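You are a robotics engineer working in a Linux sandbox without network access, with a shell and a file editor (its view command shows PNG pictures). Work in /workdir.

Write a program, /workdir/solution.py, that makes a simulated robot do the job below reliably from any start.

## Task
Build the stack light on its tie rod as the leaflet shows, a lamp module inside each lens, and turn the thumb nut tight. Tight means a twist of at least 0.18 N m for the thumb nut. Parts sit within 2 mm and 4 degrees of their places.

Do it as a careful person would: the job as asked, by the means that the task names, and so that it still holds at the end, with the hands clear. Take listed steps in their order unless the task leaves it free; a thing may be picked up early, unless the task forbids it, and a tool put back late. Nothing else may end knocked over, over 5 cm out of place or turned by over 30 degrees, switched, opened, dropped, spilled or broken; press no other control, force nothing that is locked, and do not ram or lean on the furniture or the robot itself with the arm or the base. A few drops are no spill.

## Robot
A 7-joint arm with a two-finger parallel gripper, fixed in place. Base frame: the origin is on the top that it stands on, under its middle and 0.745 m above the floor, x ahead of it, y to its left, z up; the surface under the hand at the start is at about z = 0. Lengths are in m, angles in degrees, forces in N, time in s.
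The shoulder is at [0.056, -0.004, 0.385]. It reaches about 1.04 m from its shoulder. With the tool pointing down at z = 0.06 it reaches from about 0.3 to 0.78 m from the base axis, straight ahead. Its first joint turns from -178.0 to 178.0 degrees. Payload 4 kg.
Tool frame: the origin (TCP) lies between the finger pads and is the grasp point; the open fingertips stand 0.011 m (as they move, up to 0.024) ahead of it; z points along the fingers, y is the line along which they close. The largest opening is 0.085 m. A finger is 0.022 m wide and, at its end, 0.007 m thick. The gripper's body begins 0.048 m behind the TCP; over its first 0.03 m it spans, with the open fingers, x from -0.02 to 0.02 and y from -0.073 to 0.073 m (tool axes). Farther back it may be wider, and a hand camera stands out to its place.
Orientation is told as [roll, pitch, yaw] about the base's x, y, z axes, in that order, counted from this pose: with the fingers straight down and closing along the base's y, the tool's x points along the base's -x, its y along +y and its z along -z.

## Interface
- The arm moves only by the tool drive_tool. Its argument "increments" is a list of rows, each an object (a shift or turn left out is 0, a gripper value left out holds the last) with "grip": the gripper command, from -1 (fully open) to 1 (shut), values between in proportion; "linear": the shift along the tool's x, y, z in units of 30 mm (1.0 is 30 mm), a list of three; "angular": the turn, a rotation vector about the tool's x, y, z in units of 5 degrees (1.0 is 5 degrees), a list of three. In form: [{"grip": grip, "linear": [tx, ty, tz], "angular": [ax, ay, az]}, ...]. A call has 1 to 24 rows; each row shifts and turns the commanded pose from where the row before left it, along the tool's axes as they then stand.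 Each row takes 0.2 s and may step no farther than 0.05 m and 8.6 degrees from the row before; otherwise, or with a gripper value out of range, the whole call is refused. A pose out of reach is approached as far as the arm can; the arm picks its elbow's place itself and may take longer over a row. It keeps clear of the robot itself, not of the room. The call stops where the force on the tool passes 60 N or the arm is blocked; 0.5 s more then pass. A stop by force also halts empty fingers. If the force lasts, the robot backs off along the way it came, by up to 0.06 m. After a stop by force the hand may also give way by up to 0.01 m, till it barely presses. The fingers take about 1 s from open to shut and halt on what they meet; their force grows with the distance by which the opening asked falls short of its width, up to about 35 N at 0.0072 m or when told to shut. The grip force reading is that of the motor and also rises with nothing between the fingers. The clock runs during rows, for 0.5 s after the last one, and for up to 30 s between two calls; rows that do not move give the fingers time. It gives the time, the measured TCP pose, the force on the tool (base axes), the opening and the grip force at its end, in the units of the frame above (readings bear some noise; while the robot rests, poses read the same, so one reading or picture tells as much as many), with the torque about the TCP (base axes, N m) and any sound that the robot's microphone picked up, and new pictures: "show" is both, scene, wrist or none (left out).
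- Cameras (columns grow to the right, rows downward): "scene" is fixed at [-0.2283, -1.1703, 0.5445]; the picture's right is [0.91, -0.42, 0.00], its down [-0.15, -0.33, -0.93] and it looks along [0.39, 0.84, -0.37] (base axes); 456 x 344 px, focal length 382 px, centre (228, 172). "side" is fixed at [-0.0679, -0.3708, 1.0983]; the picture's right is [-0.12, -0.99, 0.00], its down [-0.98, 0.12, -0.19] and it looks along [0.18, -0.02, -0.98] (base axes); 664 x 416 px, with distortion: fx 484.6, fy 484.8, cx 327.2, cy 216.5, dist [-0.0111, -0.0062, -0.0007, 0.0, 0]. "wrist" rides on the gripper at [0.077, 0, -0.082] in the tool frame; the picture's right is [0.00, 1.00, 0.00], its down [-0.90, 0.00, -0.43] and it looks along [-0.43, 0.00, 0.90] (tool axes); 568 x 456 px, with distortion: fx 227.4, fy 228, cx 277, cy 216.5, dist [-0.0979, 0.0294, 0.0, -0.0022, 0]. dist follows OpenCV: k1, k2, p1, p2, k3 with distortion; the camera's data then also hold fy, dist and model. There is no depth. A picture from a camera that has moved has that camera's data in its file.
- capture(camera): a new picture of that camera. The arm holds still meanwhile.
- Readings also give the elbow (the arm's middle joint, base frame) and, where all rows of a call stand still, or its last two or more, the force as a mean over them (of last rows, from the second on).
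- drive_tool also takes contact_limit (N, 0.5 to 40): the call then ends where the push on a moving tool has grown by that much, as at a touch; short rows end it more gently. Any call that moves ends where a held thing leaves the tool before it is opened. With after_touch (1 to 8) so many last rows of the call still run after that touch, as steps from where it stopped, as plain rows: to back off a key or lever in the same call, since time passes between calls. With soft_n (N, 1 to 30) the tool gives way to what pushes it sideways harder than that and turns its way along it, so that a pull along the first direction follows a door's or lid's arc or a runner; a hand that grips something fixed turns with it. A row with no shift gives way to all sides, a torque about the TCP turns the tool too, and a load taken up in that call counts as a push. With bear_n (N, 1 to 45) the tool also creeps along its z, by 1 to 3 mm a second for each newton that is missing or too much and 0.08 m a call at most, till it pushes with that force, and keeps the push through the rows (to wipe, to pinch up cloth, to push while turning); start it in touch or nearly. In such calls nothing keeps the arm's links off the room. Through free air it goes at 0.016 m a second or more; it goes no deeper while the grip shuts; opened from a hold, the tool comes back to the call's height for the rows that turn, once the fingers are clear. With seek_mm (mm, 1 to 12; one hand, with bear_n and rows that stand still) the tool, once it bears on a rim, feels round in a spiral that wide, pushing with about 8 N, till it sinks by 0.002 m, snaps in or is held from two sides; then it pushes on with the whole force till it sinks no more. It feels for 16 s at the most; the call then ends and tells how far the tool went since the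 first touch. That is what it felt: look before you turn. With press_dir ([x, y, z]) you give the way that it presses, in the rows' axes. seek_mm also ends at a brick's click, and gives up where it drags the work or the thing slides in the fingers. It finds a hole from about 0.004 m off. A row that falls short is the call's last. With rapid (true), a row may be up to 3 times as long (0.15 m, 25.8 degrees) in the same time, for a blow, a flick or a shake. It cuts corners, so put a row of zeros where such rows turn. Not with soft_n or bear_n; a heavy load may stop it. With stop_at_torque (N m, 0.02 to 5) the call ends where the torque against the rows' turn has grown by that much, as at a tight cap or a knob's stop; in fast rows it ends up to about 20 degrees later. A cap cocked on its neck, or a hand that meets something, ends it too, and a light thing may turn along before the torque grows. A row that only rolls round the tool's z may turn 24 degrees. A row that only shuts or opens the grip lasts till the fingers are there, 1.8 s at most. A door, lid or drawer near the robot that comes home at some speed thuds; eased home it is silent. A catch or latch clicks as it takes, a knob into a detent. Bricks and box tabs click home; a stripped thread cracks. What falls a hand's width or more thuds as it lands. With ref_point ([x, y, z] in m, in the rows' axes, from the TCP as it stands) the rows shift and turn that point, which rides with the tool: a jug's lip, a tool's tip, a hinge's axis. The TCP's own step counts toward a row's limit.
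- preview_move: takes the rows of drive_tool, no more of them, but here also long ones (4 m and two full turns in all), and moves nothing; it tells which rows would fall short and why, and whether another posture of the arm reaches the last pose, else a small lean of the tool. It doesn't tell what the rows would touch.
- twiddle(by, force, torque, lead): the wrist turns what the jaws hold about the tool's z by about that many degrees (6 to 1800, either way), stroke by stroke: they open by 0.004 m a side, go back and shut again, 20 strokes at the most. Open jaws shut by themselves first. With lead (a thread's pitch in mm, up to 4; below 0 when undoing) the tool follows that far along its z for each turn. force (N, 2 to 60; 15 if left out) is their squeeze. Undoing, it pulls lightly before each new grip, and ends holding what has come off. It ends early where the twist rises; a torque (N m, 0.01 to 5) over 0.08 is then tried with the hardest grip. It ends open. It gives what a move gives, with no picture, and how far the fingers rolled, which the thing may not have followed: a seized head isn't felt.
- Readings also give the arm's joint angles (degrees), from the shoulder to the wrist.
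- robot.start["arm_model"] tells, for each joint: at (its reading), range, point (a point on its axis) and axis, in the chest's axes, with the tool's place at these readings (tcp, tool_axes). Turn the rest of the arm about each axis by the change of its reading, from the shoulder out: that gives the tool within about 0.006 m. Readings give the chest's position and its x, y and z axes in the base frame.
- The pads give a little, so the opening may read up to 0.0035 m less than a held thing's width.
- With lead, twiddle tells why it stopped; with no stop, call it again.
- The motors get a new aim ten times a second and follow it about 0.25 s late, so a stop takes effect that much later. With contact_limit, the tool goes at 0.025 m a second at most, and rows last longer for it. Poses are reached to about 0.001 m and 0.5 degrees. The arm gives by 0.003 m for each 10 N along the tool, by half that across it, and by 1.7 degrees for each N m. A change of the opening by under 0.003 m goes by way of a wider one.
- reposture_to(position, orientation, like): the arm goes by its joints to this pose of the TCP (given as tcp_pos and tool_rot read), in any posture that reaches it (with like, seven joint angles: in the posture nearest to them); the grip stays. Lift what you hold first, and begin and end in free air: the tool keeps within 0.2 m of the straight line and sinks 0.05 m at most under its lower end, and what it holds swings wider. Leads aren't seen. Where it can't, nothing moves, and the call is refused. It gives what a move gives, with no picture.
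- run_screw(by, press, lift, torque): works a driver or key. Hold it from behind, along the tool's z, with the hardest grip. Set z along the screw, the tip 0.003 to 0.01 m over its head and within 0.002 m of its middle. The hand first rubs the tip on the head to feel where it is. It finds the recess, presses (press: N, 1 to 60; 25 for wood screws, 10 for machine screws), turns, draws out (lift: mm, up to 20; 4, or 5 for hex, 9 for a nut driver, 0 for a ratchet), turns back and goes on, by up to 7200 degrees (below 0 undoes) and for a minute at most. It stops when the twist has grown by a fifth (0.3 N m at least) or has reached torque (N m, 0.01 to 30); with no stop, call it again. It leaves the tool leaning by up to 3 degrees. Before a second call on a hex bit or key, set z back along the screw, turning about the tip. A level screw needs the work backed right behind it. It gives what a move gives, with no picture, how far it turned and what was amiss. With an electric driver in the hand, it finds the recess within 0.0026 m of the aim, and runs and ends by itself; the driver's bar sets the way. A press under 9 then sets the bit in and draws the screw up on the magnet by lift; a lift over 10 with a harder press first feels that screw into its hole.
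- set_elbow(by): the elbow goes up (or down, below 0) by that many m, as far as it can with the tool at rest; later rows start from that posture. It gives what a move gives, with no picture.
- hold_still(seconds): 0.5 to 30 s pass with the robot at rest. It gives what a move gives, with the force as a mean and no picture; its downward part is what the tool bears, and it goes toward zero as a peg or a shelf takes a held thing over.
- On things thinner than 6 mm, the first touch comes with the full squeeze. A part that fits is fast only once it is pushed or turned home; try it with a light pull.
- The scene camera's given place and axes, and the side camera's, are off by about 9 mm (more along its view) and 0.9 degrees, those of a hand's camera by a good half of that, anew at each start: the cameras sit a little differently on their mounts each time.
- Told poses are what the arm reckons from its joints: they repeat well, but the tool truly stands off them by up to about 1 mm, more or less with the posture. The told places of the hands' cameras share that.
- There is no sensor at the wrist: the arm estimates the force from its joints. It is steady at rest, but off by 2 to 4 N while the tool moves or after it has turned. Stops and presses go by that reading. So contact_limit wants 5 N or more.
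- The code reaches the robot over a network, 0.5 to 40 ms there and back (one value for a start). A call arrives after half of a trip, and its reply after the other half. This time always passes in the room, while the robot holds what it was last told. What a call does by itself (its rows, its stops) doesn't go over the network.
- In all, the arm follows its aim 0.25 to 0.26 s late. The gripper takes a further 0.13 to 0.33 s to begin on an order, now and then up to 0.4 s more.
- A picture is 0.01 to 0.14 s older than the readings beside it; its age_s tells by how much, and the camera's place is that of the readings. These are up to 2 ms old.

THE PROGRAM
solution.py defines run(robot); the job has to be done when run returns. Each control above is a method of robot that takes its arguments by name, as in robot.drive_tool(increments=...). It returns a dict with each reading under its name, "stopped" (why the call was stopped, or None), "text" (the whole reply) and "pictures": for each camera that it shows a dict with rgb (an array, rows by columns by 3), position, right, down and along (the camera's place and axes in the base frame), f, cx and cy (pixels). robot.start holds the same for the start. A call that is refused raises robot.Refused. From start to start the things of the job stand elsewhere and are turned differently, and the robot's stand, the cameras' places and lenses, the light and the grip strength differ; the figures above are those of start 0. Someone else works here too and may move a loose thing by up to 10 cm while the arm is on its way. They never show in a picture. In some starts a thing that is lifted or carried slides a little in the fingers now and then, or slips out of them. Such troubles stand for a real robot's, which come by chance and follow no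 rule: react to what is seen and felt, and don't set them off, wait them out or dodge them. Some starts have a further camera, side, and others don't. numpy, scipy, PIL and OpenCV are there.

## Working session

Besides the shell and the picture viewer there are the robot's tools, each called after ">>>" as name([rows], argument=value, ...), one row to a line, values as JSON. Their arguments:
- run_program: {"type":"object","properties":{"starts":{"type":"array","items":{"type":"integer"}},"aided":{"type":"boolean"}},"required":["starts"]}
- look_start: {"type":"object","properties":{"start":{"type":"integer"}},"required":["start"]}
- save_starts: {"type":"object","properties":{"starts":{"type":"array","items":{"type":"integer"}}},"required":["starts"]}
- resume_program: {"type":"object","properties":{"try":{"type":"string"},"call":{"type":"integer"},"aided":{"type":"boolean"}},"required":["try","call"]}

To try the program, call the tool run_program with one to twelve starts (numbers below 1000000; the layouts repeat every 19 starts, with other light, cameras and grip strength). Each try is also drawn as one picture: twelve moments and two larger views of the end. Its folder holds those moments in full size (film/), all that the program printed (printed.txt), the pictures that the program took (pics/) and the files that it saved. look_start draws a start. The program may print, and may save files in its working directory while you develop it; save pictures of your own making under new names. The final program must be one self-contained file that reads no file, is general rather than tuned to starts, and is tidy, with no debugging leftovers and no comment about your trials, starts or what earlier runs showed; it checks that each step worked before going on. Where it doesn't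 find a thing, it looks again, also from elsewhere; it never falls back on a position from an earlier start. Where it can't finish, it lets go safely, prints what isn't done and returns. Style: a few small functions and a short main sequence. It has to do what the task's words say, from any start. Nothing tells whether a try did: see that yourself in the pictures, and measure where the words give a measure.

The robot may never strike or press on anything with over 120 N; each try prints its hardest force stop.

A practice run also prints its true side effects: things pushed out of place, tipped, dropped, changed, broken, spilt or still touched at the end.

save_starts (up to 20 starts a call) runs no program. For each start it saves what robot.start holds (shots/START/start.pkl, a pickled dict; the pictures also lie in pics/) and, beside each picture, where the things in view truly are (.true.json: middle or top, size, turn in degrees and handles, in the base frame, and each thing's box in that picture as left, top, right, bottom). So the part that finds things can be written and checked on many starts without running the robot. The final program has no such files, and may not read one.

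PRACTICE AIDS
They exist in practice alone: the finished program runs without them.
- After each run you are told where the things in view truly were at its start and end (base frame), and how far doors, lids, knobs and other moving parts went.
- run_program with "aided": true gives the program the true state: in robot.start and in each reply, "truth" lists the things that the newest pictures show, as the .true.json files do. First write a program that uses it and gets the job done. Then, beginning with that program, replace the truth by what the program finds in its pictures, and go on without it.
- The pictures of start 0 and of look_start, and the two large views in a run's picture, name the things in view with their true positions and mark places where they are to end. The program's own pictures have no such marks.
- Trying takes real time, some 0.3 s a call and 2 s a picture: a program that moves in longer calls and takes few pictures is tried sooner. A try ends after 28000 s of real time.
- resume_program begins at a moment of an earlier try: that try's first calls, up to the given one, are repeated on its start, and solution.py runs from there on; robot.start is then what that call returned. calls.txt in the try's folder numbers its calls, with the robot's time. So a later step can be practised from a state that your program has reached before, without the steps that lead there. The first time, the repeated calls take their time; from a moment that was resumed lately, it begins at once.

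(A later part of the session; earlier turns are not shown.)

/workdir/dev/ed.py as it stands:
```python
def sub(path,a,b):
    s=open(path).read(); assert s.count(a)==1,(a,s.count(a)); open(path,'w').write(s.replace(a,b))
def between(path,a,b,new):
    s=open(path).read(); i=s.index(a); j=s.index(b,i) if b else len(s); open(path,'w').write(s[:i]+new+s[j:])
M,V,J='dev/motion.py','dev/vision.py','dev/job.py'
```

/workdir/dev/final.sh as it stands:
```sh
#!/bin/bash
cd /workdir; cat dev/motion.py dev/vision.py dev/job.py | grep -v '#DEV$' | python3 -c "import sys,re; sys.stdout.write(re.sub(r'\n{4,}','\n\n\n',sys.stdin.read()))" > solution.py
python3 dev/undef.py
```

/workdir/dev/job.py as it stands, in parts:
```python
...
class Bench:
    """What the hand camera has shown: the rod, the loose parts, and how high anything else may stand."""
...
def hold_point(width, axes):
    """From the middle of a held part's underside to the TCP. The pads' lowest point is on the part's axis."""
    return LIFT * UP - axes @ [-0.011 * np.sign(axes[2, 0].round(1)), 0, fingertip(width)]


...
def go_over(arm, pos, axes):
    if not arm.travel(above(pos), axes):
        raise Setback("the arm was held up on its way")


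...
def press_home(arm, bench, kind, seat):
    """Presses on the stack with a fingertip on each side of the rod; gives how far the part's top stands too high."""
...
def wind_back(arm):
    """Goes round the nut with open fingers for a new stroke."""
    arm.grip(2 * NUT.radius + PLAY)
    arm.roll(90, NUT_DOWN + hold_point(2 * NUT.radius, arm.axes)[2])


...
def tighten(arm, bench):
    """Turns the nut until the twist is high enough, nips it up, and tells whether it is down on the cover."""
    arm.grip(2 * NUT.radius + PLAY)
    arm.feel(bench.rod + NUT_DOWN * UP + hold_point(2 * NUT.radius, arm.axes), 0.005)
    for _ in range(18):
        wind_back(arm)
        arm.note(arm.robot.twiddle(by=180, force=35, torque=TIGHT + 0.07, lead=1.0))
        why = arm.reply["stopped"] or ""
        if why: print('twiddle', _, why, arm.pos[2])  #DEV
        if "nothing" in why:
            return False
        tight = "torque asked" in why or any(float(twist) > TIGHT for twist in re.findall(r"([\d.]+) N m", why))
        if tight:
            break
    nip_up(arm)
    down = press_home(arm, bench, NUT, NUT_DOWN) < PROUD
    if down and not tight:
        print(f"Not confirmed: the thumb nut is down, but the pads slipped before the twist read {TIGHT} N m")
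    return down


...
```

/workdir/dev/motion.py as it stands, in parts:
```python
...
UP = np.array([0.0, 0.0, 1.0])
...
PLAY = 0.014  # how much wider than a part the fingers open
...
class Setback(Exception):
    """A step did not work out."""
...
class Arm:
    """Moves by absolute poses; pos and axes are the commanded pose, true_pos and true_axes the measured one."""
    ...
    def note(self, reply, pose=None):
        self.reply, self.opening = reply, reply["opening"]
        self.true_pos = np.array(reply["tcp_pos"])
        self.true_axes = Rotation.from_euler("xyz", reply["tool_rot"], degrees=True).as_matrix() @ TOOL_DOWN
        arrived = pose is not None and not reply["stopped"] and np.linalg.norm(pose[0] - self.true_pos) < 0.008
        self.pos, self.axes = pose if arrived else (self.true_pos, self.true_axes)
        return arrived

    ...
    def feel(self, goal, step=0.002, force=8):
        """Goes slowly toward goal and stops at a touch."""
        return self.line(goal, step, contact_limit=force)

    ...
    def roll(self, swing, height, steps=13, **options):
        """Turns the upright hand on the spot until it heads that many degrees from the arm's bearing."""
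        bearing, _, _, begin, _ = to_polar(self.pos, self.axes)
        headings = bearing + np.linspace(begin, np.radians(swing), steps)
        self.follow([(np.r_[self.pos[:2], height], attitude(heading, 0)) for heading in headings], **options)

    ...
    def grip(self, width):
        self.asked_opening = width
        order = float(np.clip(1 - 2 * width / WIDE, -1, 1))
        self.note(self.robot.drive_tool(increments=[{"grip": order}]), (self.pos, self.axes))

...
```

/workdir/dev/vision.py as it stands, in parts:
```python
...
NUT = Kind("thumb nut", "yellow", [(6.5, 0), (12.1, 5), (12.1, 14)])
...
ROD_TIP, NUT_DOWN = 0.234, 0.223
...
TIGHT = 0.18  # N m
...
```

```bash
cd /workdir && cat > dev/res_nut5.py <<'E'


def run(robot):
    arm, bench = Arm(robot), Bench(robot)
    bench.rod = np.r_[arm.pos[:2], 0]
    def yaw():
        r = robot.capture(camera='wrist'); return [t['yaw'] for t in r.get('truth') or [] if 'nut' in t['name']][0]
    y0 = yaw(); print('YAW0', y0, robot.start['gripper_force'])
    total = lambda: 2160 + (y0 - yaw() + 60) % 360 - 60
    arm.feel(arm.pos - 0.015 * UP, 0.01, force=14); arm.feel(arm.pos - 0.014 * UP, force=10)
    arm.roll(-150, arm.pos[2], bear_n=8)
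    print(press_home(arm, bench, NUT, 0.229))
    arm.grip(2 * NUT.radius + PLAY)
    arm.feel(bench.rod + NUT_DOWN * UP + hold_point(2 * NUT.radius, arm.axes), 0.005)
    for k in range(16):
        wind_back(arm)
        arm.note(arm.robot.twiddle(by=180, force=35, torque=TIGHT + 0.07, lead=1.0))
        print(k, arm.reply['stopped'], arm.reply['text'][-60:].replace('\n', '|'), total())
    for k in range(5):
        wind_back(arm); arm.grip(0); g = arm.reply['gripper_force']; arm.roll(0, arm.pos[2], steps=24); t1 = arm.reply['torque'][2]
        arm.grip(0.034); print('nip', g, round(t1 - arm.reply['torque'][2], 2), total())
    for p in range(2):
        wind_back(arm); z = arm.pos[2]; d = []
        for k in range(16):
            arm.grip(0); arm.roll(80 - 10 * k, z, steps=4); t1 = arm.reply['torque'][2]
            arm.grip(0.034); d.append(t1 - arm.reply['torque'][2])
        print('gauge', np.mean(d).round(3), np.std(d).round(3), np.round(d, 2), total())
    for torque in (0.2, 0.2, 0.18):
        wind_back(arm)
        arm.note(arm.robot.twiddle(by=720, force=15, torque=torque, lead=1.0))
        print(torque, arm.reply['stopped'], arm.reply['text'][-60:].replace('\n', '|'), total())
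E
cat dev/motion.py dev/vision.py dev/job.py dev/res_nut5.py | grep -v '#DEV$' > solution.py
```

```text
(no output)
```

>>> resume_program(try="043_start109", call=389, aided=true)

```text
start 109: the program ran to its end; ended at 1194 s after 228 calls; force stops 0; side effects: none; picture: runs/044_start109/film.png
truly, at the start (base frame, m): lamp module middle [0.484, -0.066, 0.011], turned 107.0 degrees; white lens middle [0.316, 0.282, 0.016], turned -127.0 degrees; tier spacer middle [0.769, 0.296, 0.009], turned 15.0 degrees; lamp module middle [0.727, 0.231, 0.011], turned 23.0 degrees; green lens middle [0.634, 0.102, 0.016], turned -75.0 degrees; tier spacer middle [0.497, 0.288, 0.009], turned -10.0 degrees; lamp module middle [0.612, 0.194, 0.011], turned -42.0 degrees; yellow lens middle [0.372, -0.05, 0.016], turned -96.0 degrees; tier spacer middle [0.493, 0.026, 0.009], turned 76.0 degrees; lamp module middle [0.344, 0.124, 0.011], turned 117.0 degrees; red lens middle [0.429, -0.18, 0.016], turned -146.0 degrees; top cover middle [0.72, 0.135, 0.009], turned 60.0 degrees; thumb nut middle [0.418, 0.321, 0.007], turned -5.0 degrees; stack light leaflet middle [0.731, -0.088, 0.133], turned -134.0 degrees
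truly, at the end (base frame, m): lamp module middle [0.503, 0.155, 0.116], turned 136.0 degrees; white lens middle [0.503, 0.155, 0.076], turned 113.0 degrees; tier spacer middle [0.503, 0.155, 0.096], turned 30.0 degrees; lamp module middle [0.503, 0.155, 0.076], turned 33.0 degrees; green lens middle [0.503, 0.155, 0.116], turned -26.0 degrees; tier spacer middle [0.503, 0.155, 0.136], turned -35.0 degrees; lamp module middle [0.503, 0.155, 0.155], turned -7.0 degrees; yellow lens middle [0.504, 0.155, 0.155], turned -51.0 degrees; tier spacer middle [0.504, 0.155, 0.175], turned 81.0 degrees; lamp module middle [0.504, 0.155, 0.195], turned -166.0 degrees; red lens middle [0.504, 0.155, 0.195], turned -111.0 degrees; top cover middle [0.503, 0.155, 0.215], turned 62.0 degrees; thumb nut middle [0.503, 0.155, 0.23], turned -174.0 degrees; stack light leaflet middle [0.731, -0.088, 0.133], turned -134.0 degrees
YAW0 -36.0 16.9
0.00015139984216583358
0 None 1.0, 0.0], [0.0, 0.0, 1.0]]|fingers rolled: 180.0|strokes: 2 2120.0
1 None 1.0, 0.0], [0.0, 0.0, 1.0]]|fingers rolled: 180.0|strokes: 2 2300.0
2 None 1.0, 0.0], [0.0, 0.0, 1.0]]|fingers rolled: 180.0|strokes: 2 2120.0
3 None 1.0, 0.0], [0.0, 0.0, 1.0]]|fingers rolled: 180.0|strokes: 2 2300.0
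4 None 1.0, 0.0], [0.0, 0.0, 1.0]]|fingers rolled: 180.0|strokes: 2 2120.0
5 None 1.0, 0.0], [0.0, 0.0, 1.0]]|fingers rolled: 180.0|strokes: 2 2300.0
6 None 1.0, 0.0], [0.0, 0.0, 1.0]]|fingers rolled: 180.0|strokes: 2 2120.0
7 None 1.0, 0.0], [0.0, 0.0, 1.0]]|fingers rolled: 180.0|strokes: 2 2300.0
8 None 1.0, 0.0], [0.0, 0.0, 1.0]]|fingers rolled: 180.0|strokes: 2 2120.0
9 None 1.0, 0.0], [0.0, 0.0, 1.0]]|fingers rolled: 180.0|strokes: 2 2300.0
10 None 1.0, 0.0], [0.0, 0.0, 1.0]]|fingers rolled: 180.0|strokes: 2 2120.0
11 None 1.0, 0.0], [0.0, 0.0, 1.0]]|fingers rolled: 180.0|strokes: 2 2273.0
12 the twist at the wrist rose to the torque asked for stopped: the twist at the wrist rose to the torque asked for 2274.0
13 None 1.0, 0.0], [0.0, 0.0, 1.0]]|fingers rolled: 180.0|strokes: 3 2278.0
14 None 1.0, 0.0], [0.0, 0.0, 1.0]]|fingers rolled: 180.0|strokes: 2 2280.0
15 None 1.0, 0.0], [0.0, 0.0, 1.0]]|fingers rolled: 180.0|strokes: 2 2283.0
nip 20.1 0.05 2284.0
nip 19.8 0.1 2286.0
nip 19.8 0.18 2287.0
nip 19.7 0.18 2288.0
nip 20.3 0.13 2290.0
gauge 0.094 0.068 [ 0.05  0.14  0.14  0.12  0.03  0.14  0.1  -0.03  0.23  0.07  0.08  0.18
  0.05  0.    0.17  0.04] 2293.0
gauge 0.101 0.09 [ 0.07 -0.01  0.19  0.09 -0.09  0.19  0.13  0.01  0.08  0.11  0.03  0.14
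  0.14  0.05  0.29  0.19] 2297.0
0.2 the twist at the wrist rose to the torque asked for stopped: the twist at the wrist rose to the torque asked for 2297.0
0.2 the twist at the wrist rose to the torque asked for stopped: the twist at the wrist rose to the torque asked for 2298.0
0.18 the twist at the wrist rose to the torque asked for stopped: the twist at the wrist rose to the torque asked for 2298.0
```

```bash
cd /workdir && python3 - <<'E'
exec(open('dev/ed.py').read())
sub(J,'''    for _ in range(18):
        wind_back(arm)
        arm.note(arm.robot.twiddle(by=180, force=35, torque=TIGHT + 0.07, lead=1.0))''','''    for margin in [0.07] * 16 + [0.02] * 4:
        wind_back(arm)
        arm.note(arm.robot.twiddle(by=180, force=35, torque=TIGHT + margin, lead=1.0))''')
sub(J,'''raise Setback("the arm was held up on its way")''','''raise Setback(arm.reply["stopped"] or "the arm was held up on its way")''')
E
dev/final.sh
ls runs/043_start101/pics | grep png | tr '\n' ' '; echo; grep capture runs/043_start101/calls.txt | tr '\n' ';'; echo;  grep capture runs/043_start110/calls.txt | tr '\n' ';'
python3 - <<'E'
import glob,cv2,numpy as np
for s in (101,110,109):
    F=sorted(glob.glob(f'/workdir/runs/043_start{s}/pics/*wrist*.png'))[10:]
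    if s==109: F=F[-8:]
    T=[cv2.putText(cv2.resize(cv2.imread(f),(227,182),interpolation=cv2.INTER_AREA),f.split('/')[-1][:3],(3,175),0,.5,(0,255,255),1) for f in F]
    T+=[T[0]*0]*(-len(T)%7)
    cv2.imwrite(f'/workdir/dev/m{s}.png',np.vstack([np.hstack(T[i:i+7]) for i in range(0,len(T),7)]))
E
```

```text
unused set()
000_scene.png 000_side.png 000_wrist.png 003_wrist.png 005_wrist.png 016_wrist.png 020_wrist.png 023_wrist.png 027_wrist.png 043_wrist.png 046_wrist.png 050_wrist.png 056_wrist.png 058_wrist.png 063_wrist.png 069_wrist.png 091_wrist.png 097_wrist.png 118_wrist.png 124_wrist.png 145_wrist.png 150_wrist.png 177_wrist.png 183_wrist.png 209_wrist.png 215_wrist.png 236_wrist.png 242_wrist.png 270_wrist.png 275_wrist.png 305_wrist.png 310_wrist.png 319_wrist.png 343_wrist.png 348_wrist.png 357_wrist.png 381_wrist.png 386_wrist.png 420_wrist.png 425_wrist.png 452_wrist.png 457_wrist.png 478_wrist.png 483_wrist.png 512_wrist.png 517_wrist.png 
2 7.0 s capture;4 9.2 s capture;13 22.0 s capture;16 25.0 s capture;19 27.8 s capture;22 31.0 s capture;35 49.5 s capture;38 53.0 s capture;41 56.0 s capture;45 87.8 s capture;47 91.2 s capture;51 115.7 s capture;56 123.2 s capture;74 158.0 s capture;79 164.4 s capture;97 201.1 s capture;102 207.5 s capture;120 241.4 s capture;125 247.7 s capture;149 294.6 s capture;154 300.6 s capture;178 346.7 s capture;183 352.5 s capture;203 388.8 s capture;208 394.5 s capture;234 437.6 s capture;239 443.4 s capture;267 494.3 s capture;272 499.8 s capture;280 513.0 s capture;303 551.6 s capture;308 557.8 s capture;316 570.3 s capture;339 610.0 s capture;344 616.2 s capture;376 667.7 s capture;381 672.8 s capture;407 713.5 s capture;412 719.1 s capture;432 751.0 s capture;437 756.3 s capture;465 799.6 s capture;470 804.4 s capture;
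2 8.4 s capture;4 10.3 s capture;13 23.1 s capture;16 26.2 s capture;19 28.9 s capture;22 32.1 s capture;35 49.6 s capture;38 53.0 s capture;41 56.2 s capture;45 88.1 s capture;47 91.5 s capture;53 120.6 s capture;58 128.0 s capture;86 176.1 s capture;93 185.0 s capture;106 204.4 s capture;115 219.2 s capture;120 225.6 s capture;144 272.2 s capture;149 278.7 s capture;167 314.2 s capture;172 320.2 s capture;190 357.8 s capture;195 363.5 s capture;213 401.1 s capture;218 406.9 s capture;236 440.2 s capture;241 445.7 s capture;271 494.8 s capture;276 500.6 s capture;306 552.5 s capture;311 558.0 s capture;319 571.2 s capture;330 592.4 s capture;335 598.4 s capture;359 637.5 s capture;364 642.5 s capture;386 680.7 s capture;391 686.5 s capture;409 716.7 s capture;414 722.1 s capture;440 761.1 s capture;445 766.1 s capture;
```

View /workdir/dev/m101.png

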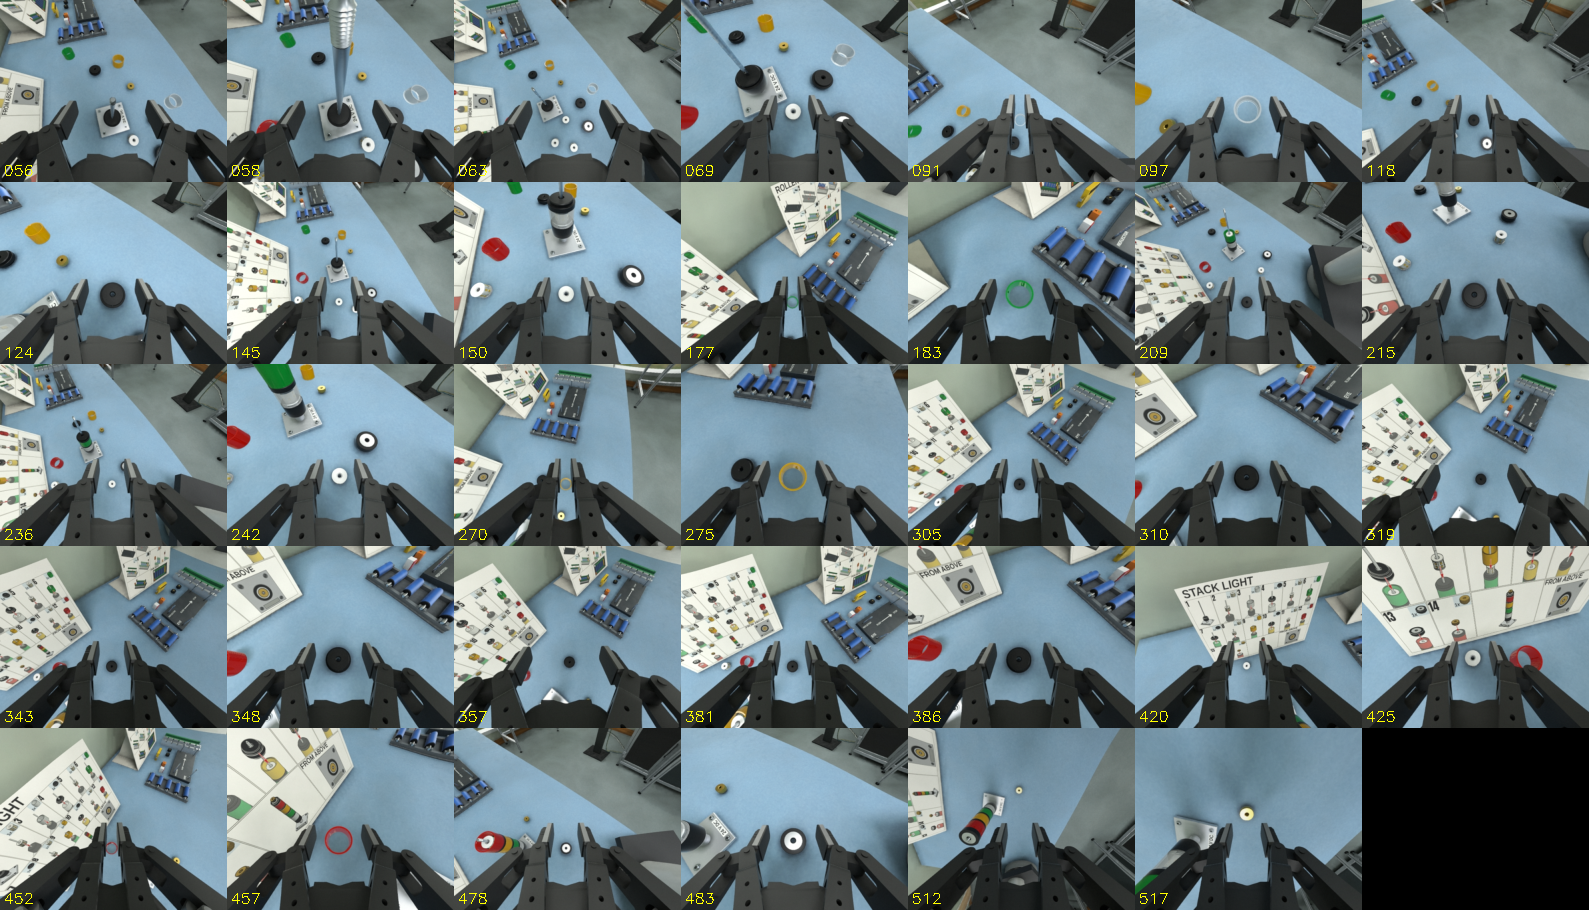

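>>> run_program(starts=[112,113,114,115,116,117,118,119,120,121,122,123])

```text
start 112: the program ran to its end; ended at 926 s after 480 calls; force stops 0; side effects: none; picture: runs/045_start112/film.png
truly, at the start (base frame, m): lamp module middle [0.133, 0.623, 0.011], turned 123.0 degrees; white lens middle [0.217, 0.577, 0.016], turned 39.0 degrees; tier spacer middle [0.096, 0.468, 0.009], turned -161.0 degrees; lamp module middle [0.384, 0.324, 0.011], turned 177.0 degrees; green lens middle [0.193, 0.351, 0.016], turned 177.0 degrees; tier spacer middle [0.056, 0.309, 0.009], turned 161.0 degrees; lamp module middle [0.417, 0.708, 0.011], turned 33.0 degrees; yellow lens middle [0.263, 0.329, 0.016], turned -73.0 degrees; tier spacer middle [0.395, 0.476, 0.009], turned -91.0 degrees; lamp module middle [0.342, 0.621, 0.011], turned 123.0 degrees; red lens middle [0.401, 0.158, 0.016], turned -123.0 degrees; top cover middle [0.283, 0.787, 0.009], turned 150.0 degrees; thumb nut middle [0.28, 0.631, 0.007], turned -177.0 degrees
truly, at the end (base frame, m): lamp module middle [0.246, 0.466, 0.195], turned 62.0 degrees; white lens middle [0.246, 0.466, 0.076], turned 9.0 degrees; tier spacer middle [0.246, 0.466, 0.175], turned 82.0 degrees; lamp module middle [0.246, 0.466, 0.155], turned 99.0 degrees; green lens middle [0.246, 0.466, 0.116], turned -135.0 degrees; tier spacer middle [0.246, 0.466, 0.136], turned -117.0 degrees; lamp module middle [0.246, 0.466, 0.116], turned 33.0 degrees; yellow lens middle [0.246, 0.466, 0.155], turned -25.0 degrees; tier spacer middle [0.246, 0.466, 0.096], turned -41.0 degrees; lamp module middle [0.246, 0.466, 0.076], turned 134.0 degrees; red lens middle [0.246, 0.466, 0.195], turned -87.0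 degrees; top cover middle [0.247, 0.466, 0.214], turned 120.0 degrees; thumb nut middle [0.246, 0.465, 0.23], turned 5.0 degrees; stack light leaflet middle [0.56, 0.504, 0.133], turned -93.0 degrees

start 113: the program ran to its end; ended at 989 s after 473 calls; force stops 0; side effects: none; picture: runs/045_start113/film.png
truly, at the start (base frame, m): lamp module middle [0.305, -0.199, 0.011], turned -43.0 degrees; white lens middle [0.14, -0.682, 0.016], turned 31.0 degrees; tier spacer middle [0.259, -0.312, 0.009], turned -112.0 degrees; lamp module middle [0.104, -0.286, 0.011], turned 161.0 degrees; green lens middle [0.032, -0.477, 0.016], turned 4.0 degrees; tier spacer middle [0.36, -0.465, 0.009], turned -84.0 degrees; lamp module middle [0.408, -0.37, 0.011], turned -150.0 degrees; yellow lens middle [0.147, -0.361, 0.016], turned 11.0 degrees; tier spacer middle [0.325, -0.581, 0.009], turned 50.0 degrees; lamp module middle [0.065, -0.404, 0.011], turned 0.0 degrees; red lens middle [0.415, -0.592, 0.016], turned -152.0 degrees; top cover middle [0.113, -0.46, 0.009], turned -80.0 degrees; thumb nut middle [0.173, -0.505, 0.007], turned 76.0 degrees
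truly, at the end (base frame, m): lamp module middle [0.246, -0.435, 0.116], turned -53.0 degrees; white lens middle [0.246, -0.435, 0.076], turned 81.0 degrees; tier spacer middle [0.246, -0.436, 0.096], turned -118.0 degrees; lamp module middle [0.246, -0.436, 0.155], turned -164.0 degrees; green lens middle [0.246, -0.436, 0.116], turned 30.0 degrees; tier spacer middle [0.246, -0.436, 0.136], turned -98.0 degrees; lamp module middle [0.246, -0.434, 0.076], turned 170.0 degrees; yellow lens middle [0.246, -0.436, 0.155], turned 28.0 degrees; tier spacer middle [0.246, -0.436, 0.175], turned 35.0 degrees; lamp module middle [0.247, -0.435, 0.195], turned 19.0 degrees; red lens middle [0.247, -0.435, 0.195], turned 99.0 degrees; top cover middle [0.247, -0.435, 0.215], turned -86.0 degrees; thumb nut middle [0.246, -0.435, 0.23], turned -43.0 degrees; stack light leaflet middle [0.573, -0.421, 0.133], turned -92.0 degrees
Setback: stopped in row 8: the held thing left the tool; the commanded pose is now the measured one
Setback: the white lens is not in its place

start 114: the program ran to its end; ended at 1067 s after 562 calls; force stops 0; side effects: none; picture: runs/045_start114/film.png
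truly, at the start (base frame, m): lamp module middle [0.245, -0.262, 0.011], turned 162.0 degrees; white lens middle [0.049, -0.464, 0.016], turned -137.0 degrees; tier spacer middle [0.338, -0.234, 0.009], turned -89.0 degrees; lamp module middle [0.076, -0.341, 0.011], turned -153.0 degrees; green lens middle [0.339, -0.61, 0.016], turned -151.0 degrees; tier spacer middle [0.134, -0.196, 0.009], turned -140.0 degrees; lamp module middle [0.077, -0.264, 0.011], turned -140.0 degrees; yellow lens middle [0.166, -0.685, 0.016], turned 16.0 degrees; tier spacer middle [0.277, -0.449, 0.009], turned 136.0 degrees; lamp module middle [0.284, -0.329, 0.011], turned -23.0 degrees; red lens middle [0.136, -0.501, 0.016], turned 39.0 degrees; top cover middle [0.226, -0.584, 0.009], turned -79.0 degrees; thumb nut middle [0.148, -0.444, 0.007], turned 84.0 degrees
truly, at the end (base frame, m): lamp module middle [0.197, -0.385, 0.116], turned 163.0 degrees; white lens middle [0.197, -0.385, 0.076], turned 168.0 degrees; tier spacer middle [0.197, -0.385, 0.136], turned -109.0 degrees; lamp module middle [0.196, -0.385, 0.195], turned -11.0 degrees; green lens middle [0.197, -0.385, 0.116], turned 123.0 degrees; tier spacer middle [0.197, -0.385, 0.096], turned -95.0 degrees; lamp module middle [0.196, -0.385, 0.155], turned -100.0 degrees; yellow lens middle [0.197, -0.385, 0.155], turned -31.0 degrees; tier spacer middle [0.196, -0.385, 0.175], turned -22.0 degrees; lamp module middle [0.197, -0.385, 0.076], turned -38.0 degrees; red lens middle [0.197, -0.385, 0.195], turned -19.0 degrees; top cover middle [0.197, -0.385, 0.215], turned -154.0 degrees; thumb nut middle [0.196, -0.385, 0.23], turned -44.0 degrees; stack light leaflet middle [0.515, -0.385, 0.133], turned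 -90.0 degrees

start 115: the program ran to its end; ended at 985 s after 503 calls; force stops 0; side effects: none; picture: runs/045_start115/film.png
truly, at the start (base frame, m): lamp module middle [0.247, 0.779, 0.011], turned -110.0 degrees; white lens middle [0.032, 0.407, 0.016], turned -135.0 degrees; tier spacer middle [0.228, 0.639, 0.009], turned -134.0 degrees; lamp module middle [0.387, 0.518, 0.011], turned -142.0 degrees; green lens middle [0.363, 0.307, 0.016], turned 64.0 degrees; tier spacer middle [0.249, 0.344, 0.009], turned -109.0 degrees; lamp module middle [0.243, 0.549, 0.011], turned -150.0 degrees; yellow lens middle [0.11, 0.481, 0.016], turned -77.0 degrees; tier spacer middle [0.205, 0.174, 0.009], turned 153.0 degrees; lamp module middle [0.34, 0.384, 0.011], turned -132.0 degrees; red lens middle [0.138, 0.318, 0.016], turned 46.0 degrees; top cover middle [0.402, 0.631, 0.009], turned -99.0 degrees; thumb nut middle [0.408, 0.195, 0.007], turned -147.0 degrees
truly, at the end (base frame, m): lamp module middle [0.246, 0.466, 0.155], turned -127.0 degrees; white lens middle [0.246, 0.466, 0.076], turned 90.0 degrees; tier spacer middle [0.246, 0.465, 0.096], turned -164.0 degrees; lamp module middle [0.245, 0.466, 0.076], turned -104.0 degrees; green lens middle [0.246, 0.465, 0.116], turned 84.0 degrees; tier spacer middle [0.245, 0.465, 0.136], turned -81.0 degrees; lamp module middle [0.246, 0.465, 0.116], turned -125.0 degrees; yellow lens middle [0.246, 0.465, 0.155], turned 176.0 degrees; tier spacer middle [0.246, 0.466, 0.175], turned -10.0 degrees; lamp module middle [0.246, 0.466, 0.195], turned 140.0 degrees; red lens middle [0.246, 0.466, 0.195], turned 107.0 degrees; top cover middle [0.246, 0.466, 0.215], turned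 -88.0 degrees; thumb nut middle [0.246, 0.465, 0.23], turned 156.0 degrees; stack light leaflet middle [0.573, 0.414, 0.133], turned -87.0 degrees

start 116: the program ran to its end; ended at 988 s after 486 calls; force stops 0; side effects: none; picture: runs/045_start116/film.png
truly, at the start (base frame, m): lamp module middle [0.13, -0.597, 0.011], turned -32.0 degrees; white lens middle [0.187, -0.823, 0.016], turned 70.0 degrees; tier spacer middle [0.424, -0.379, 0.009], turned -111.0 degrees; lamp module middle [0.284, -0.654, 0.011], turned -34.0 degrees; green lens middle [0.271, -0.553, 0.016], turned -142.0 degrees; tier spacer middle [0.352, -0.611, 0.009], turned 87.0 degrees; lamp module middle [0.218, -0.336, 0.011], turned -170.0 degrees; yellow lens middle [0.096, -0.496, 0.016], turned -153.0 degrees; tier spacer middle [0.194, -0.636, 0.009], turned 98.0 degrees; lamp module middle [0.265, -0.362, 0.011], turned 9.0 degrees; red lens middle [0.372, -0.46, 0.016], turned 45.0 degrees; top cover middle [0.119, -0.394, 0.009], turned -100.0 degrees; thumb nut middle [0.355, -0.378, 0.007], turned 135.0 degrees
truly, at the end (base frame, m): lamp module middle [0.246, -0.486, 0.076], turned 43.0 degrees; white lens middle [0.246, -0.485, 0.076], turned 81.0 degrees; tier spacer middle [0.246, -0.485, 0.096], turned 178.0 degrees; lamp module middle [0.246, -0.485, 0.116], turned -115.0 degrees; green lens middle [0.246, -0.485, 0.116], turned 73.0 degrees; tier spacer middle [0.246, -0.486, 0.136], turned 72.0 degrees; lamp module middle [0.246, -0.485, 0.195], turned -170.0 degrees; yellow lens middle [0.246, -0.486, 0.155], turned -141.0 degrees; tier spacer middle [0.246, -0.486, 0.175], turned 51.0 degrees; lamp module middle [0.246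, -0.485, 0.155], turned 28.0 degrees; red lens middle [0.246, -0.485, 0.195], turned 28.0 degrees; top cover middle [0.246, -0.485, 0.215], turned -89.0 degrees; thumb nut middle [0.246, -0.485, 0.23], turned -20.0 degrees; stack light leaflet middle [0.574, -0.48, 0.133], turned -89.0 degrees

start 117: the program ran to its end; ended at 990 s after 503 calls; force stops 0; side effects: none; picture: runs/045_start117/film.png
truly, at the start (base frame, m): lamp module middle [-0.004, -0.411, 0.011], turned 94.0 degrees; white lens middle [0.268, -0.342, 0.016], turned -35.0 degrees; tier spacer middle [0.093, -0.321, 0.009], turned 25.0 degrees; lamp module middle [0.185, -0.365, 0.011], turned -4.0 degrees; green lens middle [0.193, -0.51, 0.016], turned -111.0 degrees; tier spacer middle [-0.111, -0.577, 0.009], turned 6.0 degrees; lamp module middle [0.123, -0.39, 0.011], turned 24.0 degrees; yellow lens middle [0.028, -0.568, 0.016], turned -72.0 degrees; tier spacer middle [0.142, -0.641, 0.009], turned -165.0 degrees; lamp module middle [0.059, -0.391, 0.011], turned 168.0 degrees; red lens middle [-0.125, -0.659, 0.016], turned -40.0 degrees; top cover middle [-0.061, -0.456, 0.009], turned -6.0 degrees; thumb nut middle [0.07, -0.771, 0.007], turned -36.0 degrees
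truly, at the end (base frame, m): lamp module middle [0.097, -0.485, 0.076], turned 113.0 degrees; white lens middle [0.096, -0.485, 0.076], turned -144.0 degrees; tier spacer middle [0.097, -0.485, 0.096], turned 49.0 degrees; lamp module middle [0.096, -0.485, 0.155], turned -3.0 degrees; green lens middle [0.096, -0.486, 0.116], turned -135.0 degrees; tier spacer middle [0.096, -0.485, 0.136], turned 7.0 degrees; lamp module middle [0.097, -0.485, 0.116], turned 36.0 degrees; yellow lens middle [0.096, -0.486, 0.155], turned -144.0 degrees; tier spacer middle [0.096, -0.486, 0.175], turned 105.0 degrees; lamp module middle [0.097, -0.485, 0.195], turned -175.0 degrees; red lens middle [0.096, -0.486, 0.195], turned 4.0 degrees; top cover middle [0.096, -0.485, 0.215], turned 7.0 degrees; thumb nut middle [0.096, -0.485, 0.23], turned -174.0 degrees; stack light leaflet middle [0.415, -0.485, 0.133], turned -90.0 degrees

start 118: the program ran to its end; ended at 988 s after 489 calls; force stops 0; side effects: none; picture: runs/045_start118/film.png
truly, at the start (base frame, m): lamp module middle [0.311, 0.608, 0.011], turned -104.0 degrees; white lens middle [0.283, 0.213, 0.016], turned 19.0 degrees; tier spacer middle [0.268, 0.508, 0.009], turned -125.0 degrees; lamp module middle [0.326, 0.352, 0.011], turned -75.0 degrees; green lens middle [0.357, 0.032, 0.016], turned -84.0 degrees; tier spacer middle [0.177, 0.106, 0.009], turned 117.0 degrees; lamp module middle [0.33, 0.677, 0.011], turned 12.0 degrees; yellow lens middle [0.079, 0.518, 0.016], turned -159.0 degrees; tier spacer middle [0.36, 0.269, 0.009], turned 93.0 degrees; lamp module middle [0.395, 0.501, 0.011], turned 149.0 degrees; red lens middle [0.172, 0.452, 0.016], turned 175.0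 degrees; top cover middle [0.195, 0.263, 0.009], turned 24.0 degrees; thumb nut middle [0.379, 0.394, 0.007], turned 143.0 degrees; stack light leaflet middle [0.576, 0.369, 0.133], turned -90.0 degrees
truly, at the end (base frame, m): lamp module middle [0.246, 0.365, 0.116], turned -104.0 degrees; white lens middle [0.246, 0.365, 0.076], turned 30.0 degrees; tier spacer middle [0.246, 0.365, 0.096], turned -125.0 degrees; lamp module middle [0.246, 0.365, 0.195], turned 144.0 degrees; green lens middle [0.246, 0.364, 0.116], turned -14.0 degrees; tier spacer middle [0.246, 0.365, 0.175], turned -64.0 degrees; lamp module middle [0.247, 0.365, 0.155], turned -9.0 degrees; yellow lens middle [0.246, 0.364, 0.155], turned 2.0 degrees; tier spacer middle [0.247, 0.364, 0.136], turned 156.0 degrees; lamp module middle [0.246, 0.364, 0.076], turned 169.0 degrees; red lens middle [0.246, 0.365, 0.195], turned -162.0 degrees; top cover middle [0.245, 0.365, 0.214], turned 40.0 degrees; thumb nut middle [0.246, 0.365, 0.23], turned -29.0 degrees; stack light leaflet middle [0.576, 0.369, 0.133], turned -90.0 degrees

start 119: the program ran to its end; ended at 1040 s after 501 calls; force stops 0; side effects: none; picture: runs/045_start119/film.png
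truly, at the start (base frame, m): lamp module middle [0.349, -0.553, 0.011], turned -102.0 degrees; white lens middle [0.195, -0.596, 0.016], turned 49.0 degrees; tier spacer middle [0.39, -0.397, 0.009], turned -69.0 degrees; lamp module middle [0.279, -0.561, 0.011], turned -74.0 degrees; green lens middle [0.408, -0.62, 0.016], turned -95.0 degrees; tier spacer middle [0.183, -0.424, 0.009], turned 95.0 degrees; lamp module middle [0.206, -0.241, 0.011], turned -126.0 degrees; yellow lens middle [0.08, -0.644, 0.016], turned 134.0 degrees; tier spacer middle [0.293, -0.653, 0.009], turned -179.0 degrees; lamp module middle [0.221, -0.346, 0.011], turned 154.0 degrees; red lens middle [0.199, -0.807, 0.016], turned 7.0 degrees; top cover middle [0.31, -0.369, 0.009], turned -117.0 degrees; thumb nut middle [0.064, -0.448, 0.007], turned 174.0 degrees
truly, at the end (base frame, m): lamp module middle [0.247, -0.485, 0.076], turned -107.0 degrees; white lens middle [0.246, -0.485, 0.076], turned -13.0 degrees; tier spacer middle [0.246, -0.485, 0.096], turned -81.0 degrees; lamp module middle [0.246, -0.486, 0.195], turned 148.0 degrees; green lens middle [0.246, -0.485, 0.116], turned 166.0 degrees; tier spacer middle [0.246, -0.486, 0.175], turned 12.0 degrees; lamp module middle [0.246, -0.486, 0.155], turned -107.0 degrees; yellow lens middle [0.246, -0.486, 0.155], turned -171.0 degrees; tier spacer middle [0.246, -0.485, 0.136], turned 112.0 degrees; lamp module middle [0.246, -0.485, 0.116], turned 163.0 degrees; red lens middle [0.247, -0.486, 0.195], turned 12.0 degrees; top cover middle [0.247, -0.485, 0.215], turned -144.0 degrees; thumb nut middle [0.246, -0.485, 0.23], turned 43.0 degrees; stack light leaflet middle [0.577, -0.547, 0.133], turned -92.0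 degrees

start 120: the program ran to its end; ended at 974 s after 498 calls; force stops 0; side effects: none; picture: runs/045_start120/film.png
truly, at the start (base frame, m): lamp module middle [0.398, -0.112, 0.011], turned 149.0 degrees; white lens middle [0.327, -0.281, 0.016], turned -108.0 degrees; tier spacer middle [0.391, 0.116, 0.009], turned 170.0 degrees; lamp module middle [0.408, -0.019, 0.011], turned -130.0 degrees; green lens middle [0.779, -0.271, 0.016], turned 96.0 degrees; tier spacer middle [0.361, -0.2, 0.009], turned -52.0 degrees; lamp module middle [0.336, -0.028, 0.011], turned -124.0 degrees; yellow lens middle [0.568, -0.337, 0.016], turned 85.0 degrees; tier spacer middle [0.63, -0.259, 0.009], turned -37.0 degrees; lamp module middle [0.558, 0.061, 0.011], turned -117.0 degrees; red lens middle [0.601, -0.025, 0.016], turned -147.0 degrees; top cover middle [0.305, -0.118, 0.009], turned -129.0 degrees; thumb nut middle [0.479, -0.264, 0.007], turned 119.0 degrees
truly, at the end (base frame, m): lamp module middle [0.482, -0.134, 0.076], turned 160.0 degrees; white lens middle [0.482, -0.134, 0.076], turned -72.0 degrees; tier spacer middle [0.482, -0.134, 0.136], turned -166.0 degrees; lamp module middle [0.482, -0.133, 0.116], turned -130.0 degrees; green lens middle [0.482, -0.133, 0.116], turned 37.0 degrees; tier spacer middle [0.482, -0.133, 0.096], turned -26.0 degrees; lamp module middle [0.482, -0.134, 0.155], turned -108.0 degrees; yellow lens middle [0.482, -0.134, 0.155], turned -175.0 degrees; tier spacer middle [0.482, -0.134, 0.175], turned -100.0 degrees; lamp module middle [0.482, -0.134, 0.195], turned 150.0 degrees; red lens middle [0.482, -0.134, 0.195], turned 164.0 degrees; top cover middle [0.482, -0.134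, 0.215], turned -99.0 degrees; thumb nut middle [0.482, -0.134, 0.23], turned -19.0 degrees; stack light leaflet middle [0.713, 0.092, 0.133], turned -45.0 degrees
Setback: stopped in row 8: the held thing left the tool; the commanded pose is now the measured one
Setback: the yellow lens is not in its place

start 121: the program ran to its end; ended at 1127 s after 581 calls; force stops 0; side effects: none; picture: runs/045_start121/film.png
truly, at the start (base frame, m): lamp module middle [0.206, 0.302, 0.011], turned -63.0 degrees; white lens middle [0.395, 0.554, 0.016], turned 122.0 degrees; tier spacer middle [0.054, 0.375, 0.009], turned -36.0 degrees; lamp module middle [0.411, 0.21, 0.011], turned -21.0 degrees; green lens middle [0.448, 0.658, 0.016], turned -164.0 degrees; tier spacer middle [0.173, 0.377, 0.009], turned -30.0 degrees; lamp module middle [0.112, 0.244, 0.011], turned -26.0 degrees; yellow lens middle [0.367, 0.328, 0.016], turned 8.0 degrees; tier spacer middle [0.555, 0.537, 0.009], turned -97.0 degrees; lamp module middle [0.275, 0.563, 0.011], turned -73.0 degrees; red lens middle [0.346, 0.625, 0.016], turned 24.0 degrees; top cover middle [0.192, 0.554, 0.009], turned -112.0 degrees; thumb nut middle [0.475, 0.517, 0.007], turned 166.0 degrees
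truly, at the end (base frame, m): lamp module middle [0.275, 0.411, 0.155], turned 154.0 degrees; white lens middle [0.275, 0.411, 0.076], turned 52.0 degrees; tier spacer middle [0.275, 0.411, 0.136], turned -150.0 degrees; lamp module middle [0.276, 0.411, 0.076], turned 94.0 degrees; green lens middle [0.274, 0.411, 0.116], turned 126.0 degrees; tier spacer middle [0.275, 0.411, 0.175], turned -135.0 degrees; lamp module middle [0.275, 0.411, 0.195], turned 88.0 degrees; yellow lens middle [0.275, 0.411, 0.155], turned -59.0 degrees; tier spacer middle [0.274, 0.411, 0.096], turned -68.0 degrees; lamp module middle [0.274, 0.411, 0.116], turned 167.0 degrees; red lens middle [0.275, 0.411, 0.195], turned -67.0 degrees; top cover middle [0.275, 0.411, 0.215], turned 98.0 degrees; thumb nut middle [0.275, 0.411, 0.23], turned 32.0 degrees; stack light leaflet middle [0.039, 0.61, 0.133], turned 46.0 degrees

start 122: the program ran to its end; ended at 1135 s after 594 calls; force stops 0; side effects: none; picture: runs/045_start122/film.png
truly, at the start (base frame, m): lamp module middle [0.418, 0.262, 0.011], turned 42.0 degrees; white lens middle [0.459, -0.042, 0.016], turned 109.0 degrees; tier spacer middle [0.454, 0.146, 0.009], turned -5.0 degrees; lamp module middle [0.044, 0.381, 0.011], turned -82.0 degrees; green lens middle [0.633, 0.295, 0.016], turned 89.0 degrees; tier spacer middle [0.641, 0.192, 0.009], turned 9.0 degrees; lamp module middle [0.331, 0.386, 0.011], turned -85.0 degrees; yellow lens middle [0.304, 0.059, 0.016], turned 139.0 degrees; tier spacer middle [0.553, 0.265, 0.009], turned -72.0 degrees; lamp module middle [0.154, 0.242, 0.011], turned -147.0 degrees; red lens middle [0.52, 0.352, 0.016], turned 35.0 degrees; top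 cover middle [0.142, 0.347, 0.009], turned -148.0 degrees; thumb nut middle [0.335, 0.3, 0.007], turned -173.0 degrees
truly, at the end (base frame, m): lamp module middle [0.335, 0.196, 0.155], turned -97.0 degrees; white lens middle [0.335, 0.196, 0.076], turned 177.0 degrees; tier spacer middle [0.335, 0.196, 0.175], turned -90.0 degrees; lamp module middle [0.336, 0.196, 0.195], turned 83.0 degrees; green lens middle [0.336, 0.196, 0.116], turned 20.0 degrees; tier spacer middle [0.335, 0.196, 0.096], turned -34.0 degrees; lamp module middle [0.335, 0.197, 0.116], turned 122.0 degrees; yellow lens middle [0.336, 0.196, 0.155], turned -171.0 degrees; tier spacer middle [0.336, 0.196, 0.136], turned -143.0 degrees; lamp module middle [0.336, 0.196, 0.076], turned -102.0 degrees; red lens middle [0.336, 0.196, 0.195], turned -1.0 degrees; top cover middle [0.336, 0.196, 0.215], turned 16.0 degrees; thumb nut middle [0.335, 0.196, 0.23], turned 32.0 degrees; stack light leaflet middle [0.353, 0.527, 0.133], turned -1.0 degrees
Setback: stopped in row 17: the held thing left the tool; the commanded pose is now the measured one
Setback: the yellow lens is not in its place

start 123: the program ran to its end; ended at 999 s after 505 calls; force stops 0; side effects: none; picture: runs/045_start123/film.png
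truly, at the start (base frame, m): lamp module middle [0.694, -0.224, 0.011], turned -161.0 degrees; white lens middle [0.339, -0.274, 0.016], turned 147.0 degrees; tier spacer middle [0.711, -0.288, 0.009], turned -70.0 degrees; lamp module middle [0.501, -0.076, 0.011], turned -118.0 degrees; green lens middle [0.505, -0.349, 0.016], turned 84.0 degrees; tier spacer middle [0.448, -0.142, 0.009], turned -88.0 degrees; lamp module middle [0.569, -0.141, 0.011], turned -96.0 degrees; yellow lens middle [0.604, -0.372, 0.016], turned 131.0 degrees; tier spacer middle [0.447, -0.007, 0.009], turned 158.0 degrees; lamp module middle [0.426, -0.292, 0.011], turned -155.0 degrees; red lens middle [0.434, -0.225, 0.016], turned -33.0 degrees; top cover middle [0.465, -0.418, 0.009], turned 94.0 degrees; thumb nut middle [0.323, -0.359, 0.007], turned 11.0 degrees; stack light leaflet middle [0.595, -0.568, 0.133], turned 179.0 degrees
truly, at the end (base frame, m): lamp module middle [0.565, -0.247, 0.076], turned -175.0 degrees; white lens middle [0.565, -0.246, 0.076], turned -173.0 degrees; tier spacer middle [0.565, -0.247, 0.096], turned -65.0 degrees; lamp module middle [0.565, -0.247, 0.155], turned 152.0 degrees; green lens middle [0.565, -0.247, 0.116], turned 64.0 degrees; tier spacer middle [0.565, -0.247, 0.136], turned -8.0 degrees; lamp module middle [0.565, -0.247, 0.116], turned -125.0 degrees; yellow lens middle [0.565, -0.246, 0.155], turned 74.0 degrees; tier spacer middle [0.565, -0.246, 0.175], turned 32.0 degrees; lamp module middle [0.565, -0.246, 0.195], turned 122.0 degrees; red lens middle [0.565, -0.246, 0.195], turned -44.0 degrees; top cover middle [0.565, -0.246, 0.215], turned 93.0 degrees; thumb nut middle [0.565, -0.246, 0.23], turned -96.0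 degrees; stack light leaflet middle [0.595, -0.568, 0.133], turned 179.0 degrees
Setback: stopped in row 8: the held thing left the tool; the commanded pose is now the measured one
Setback: the thumb nut is not in its place
```

```bash
cd /workdir && cp solution.py old/solution_045.py; cat > dev/ends.py <<'E'
import glob,cv2,sys,numpy as np
T=[]
for r in sorted(glob.glob(f'/workdir/runs/{sys.argv[1]}_*')):
    im=cv2.imread(r+'/film.png')
    a=cv2.resize(im[400:600,985:1255],(351,260),interpolation=cv2.INTER_CUBIC); b=cv2.resize(im[715:845,915:995],(160,260),interpolation=cv2.INTER_CUBIC)
    T.append(cv2.putText(np.hstack([a,b]),r.split('start')[1],(3,250),0,.7,(0,0,255),2))
T+=[T[0]*0]*(-len(T)%3)
cv2.imwrite('/workdir/dev/ends.png',np.vstack([np.hstack(T[i:i+3]) for i in range(0,len(T),3)]))
E
python3 dev/ends.py 045
```

```text
(no output)
```

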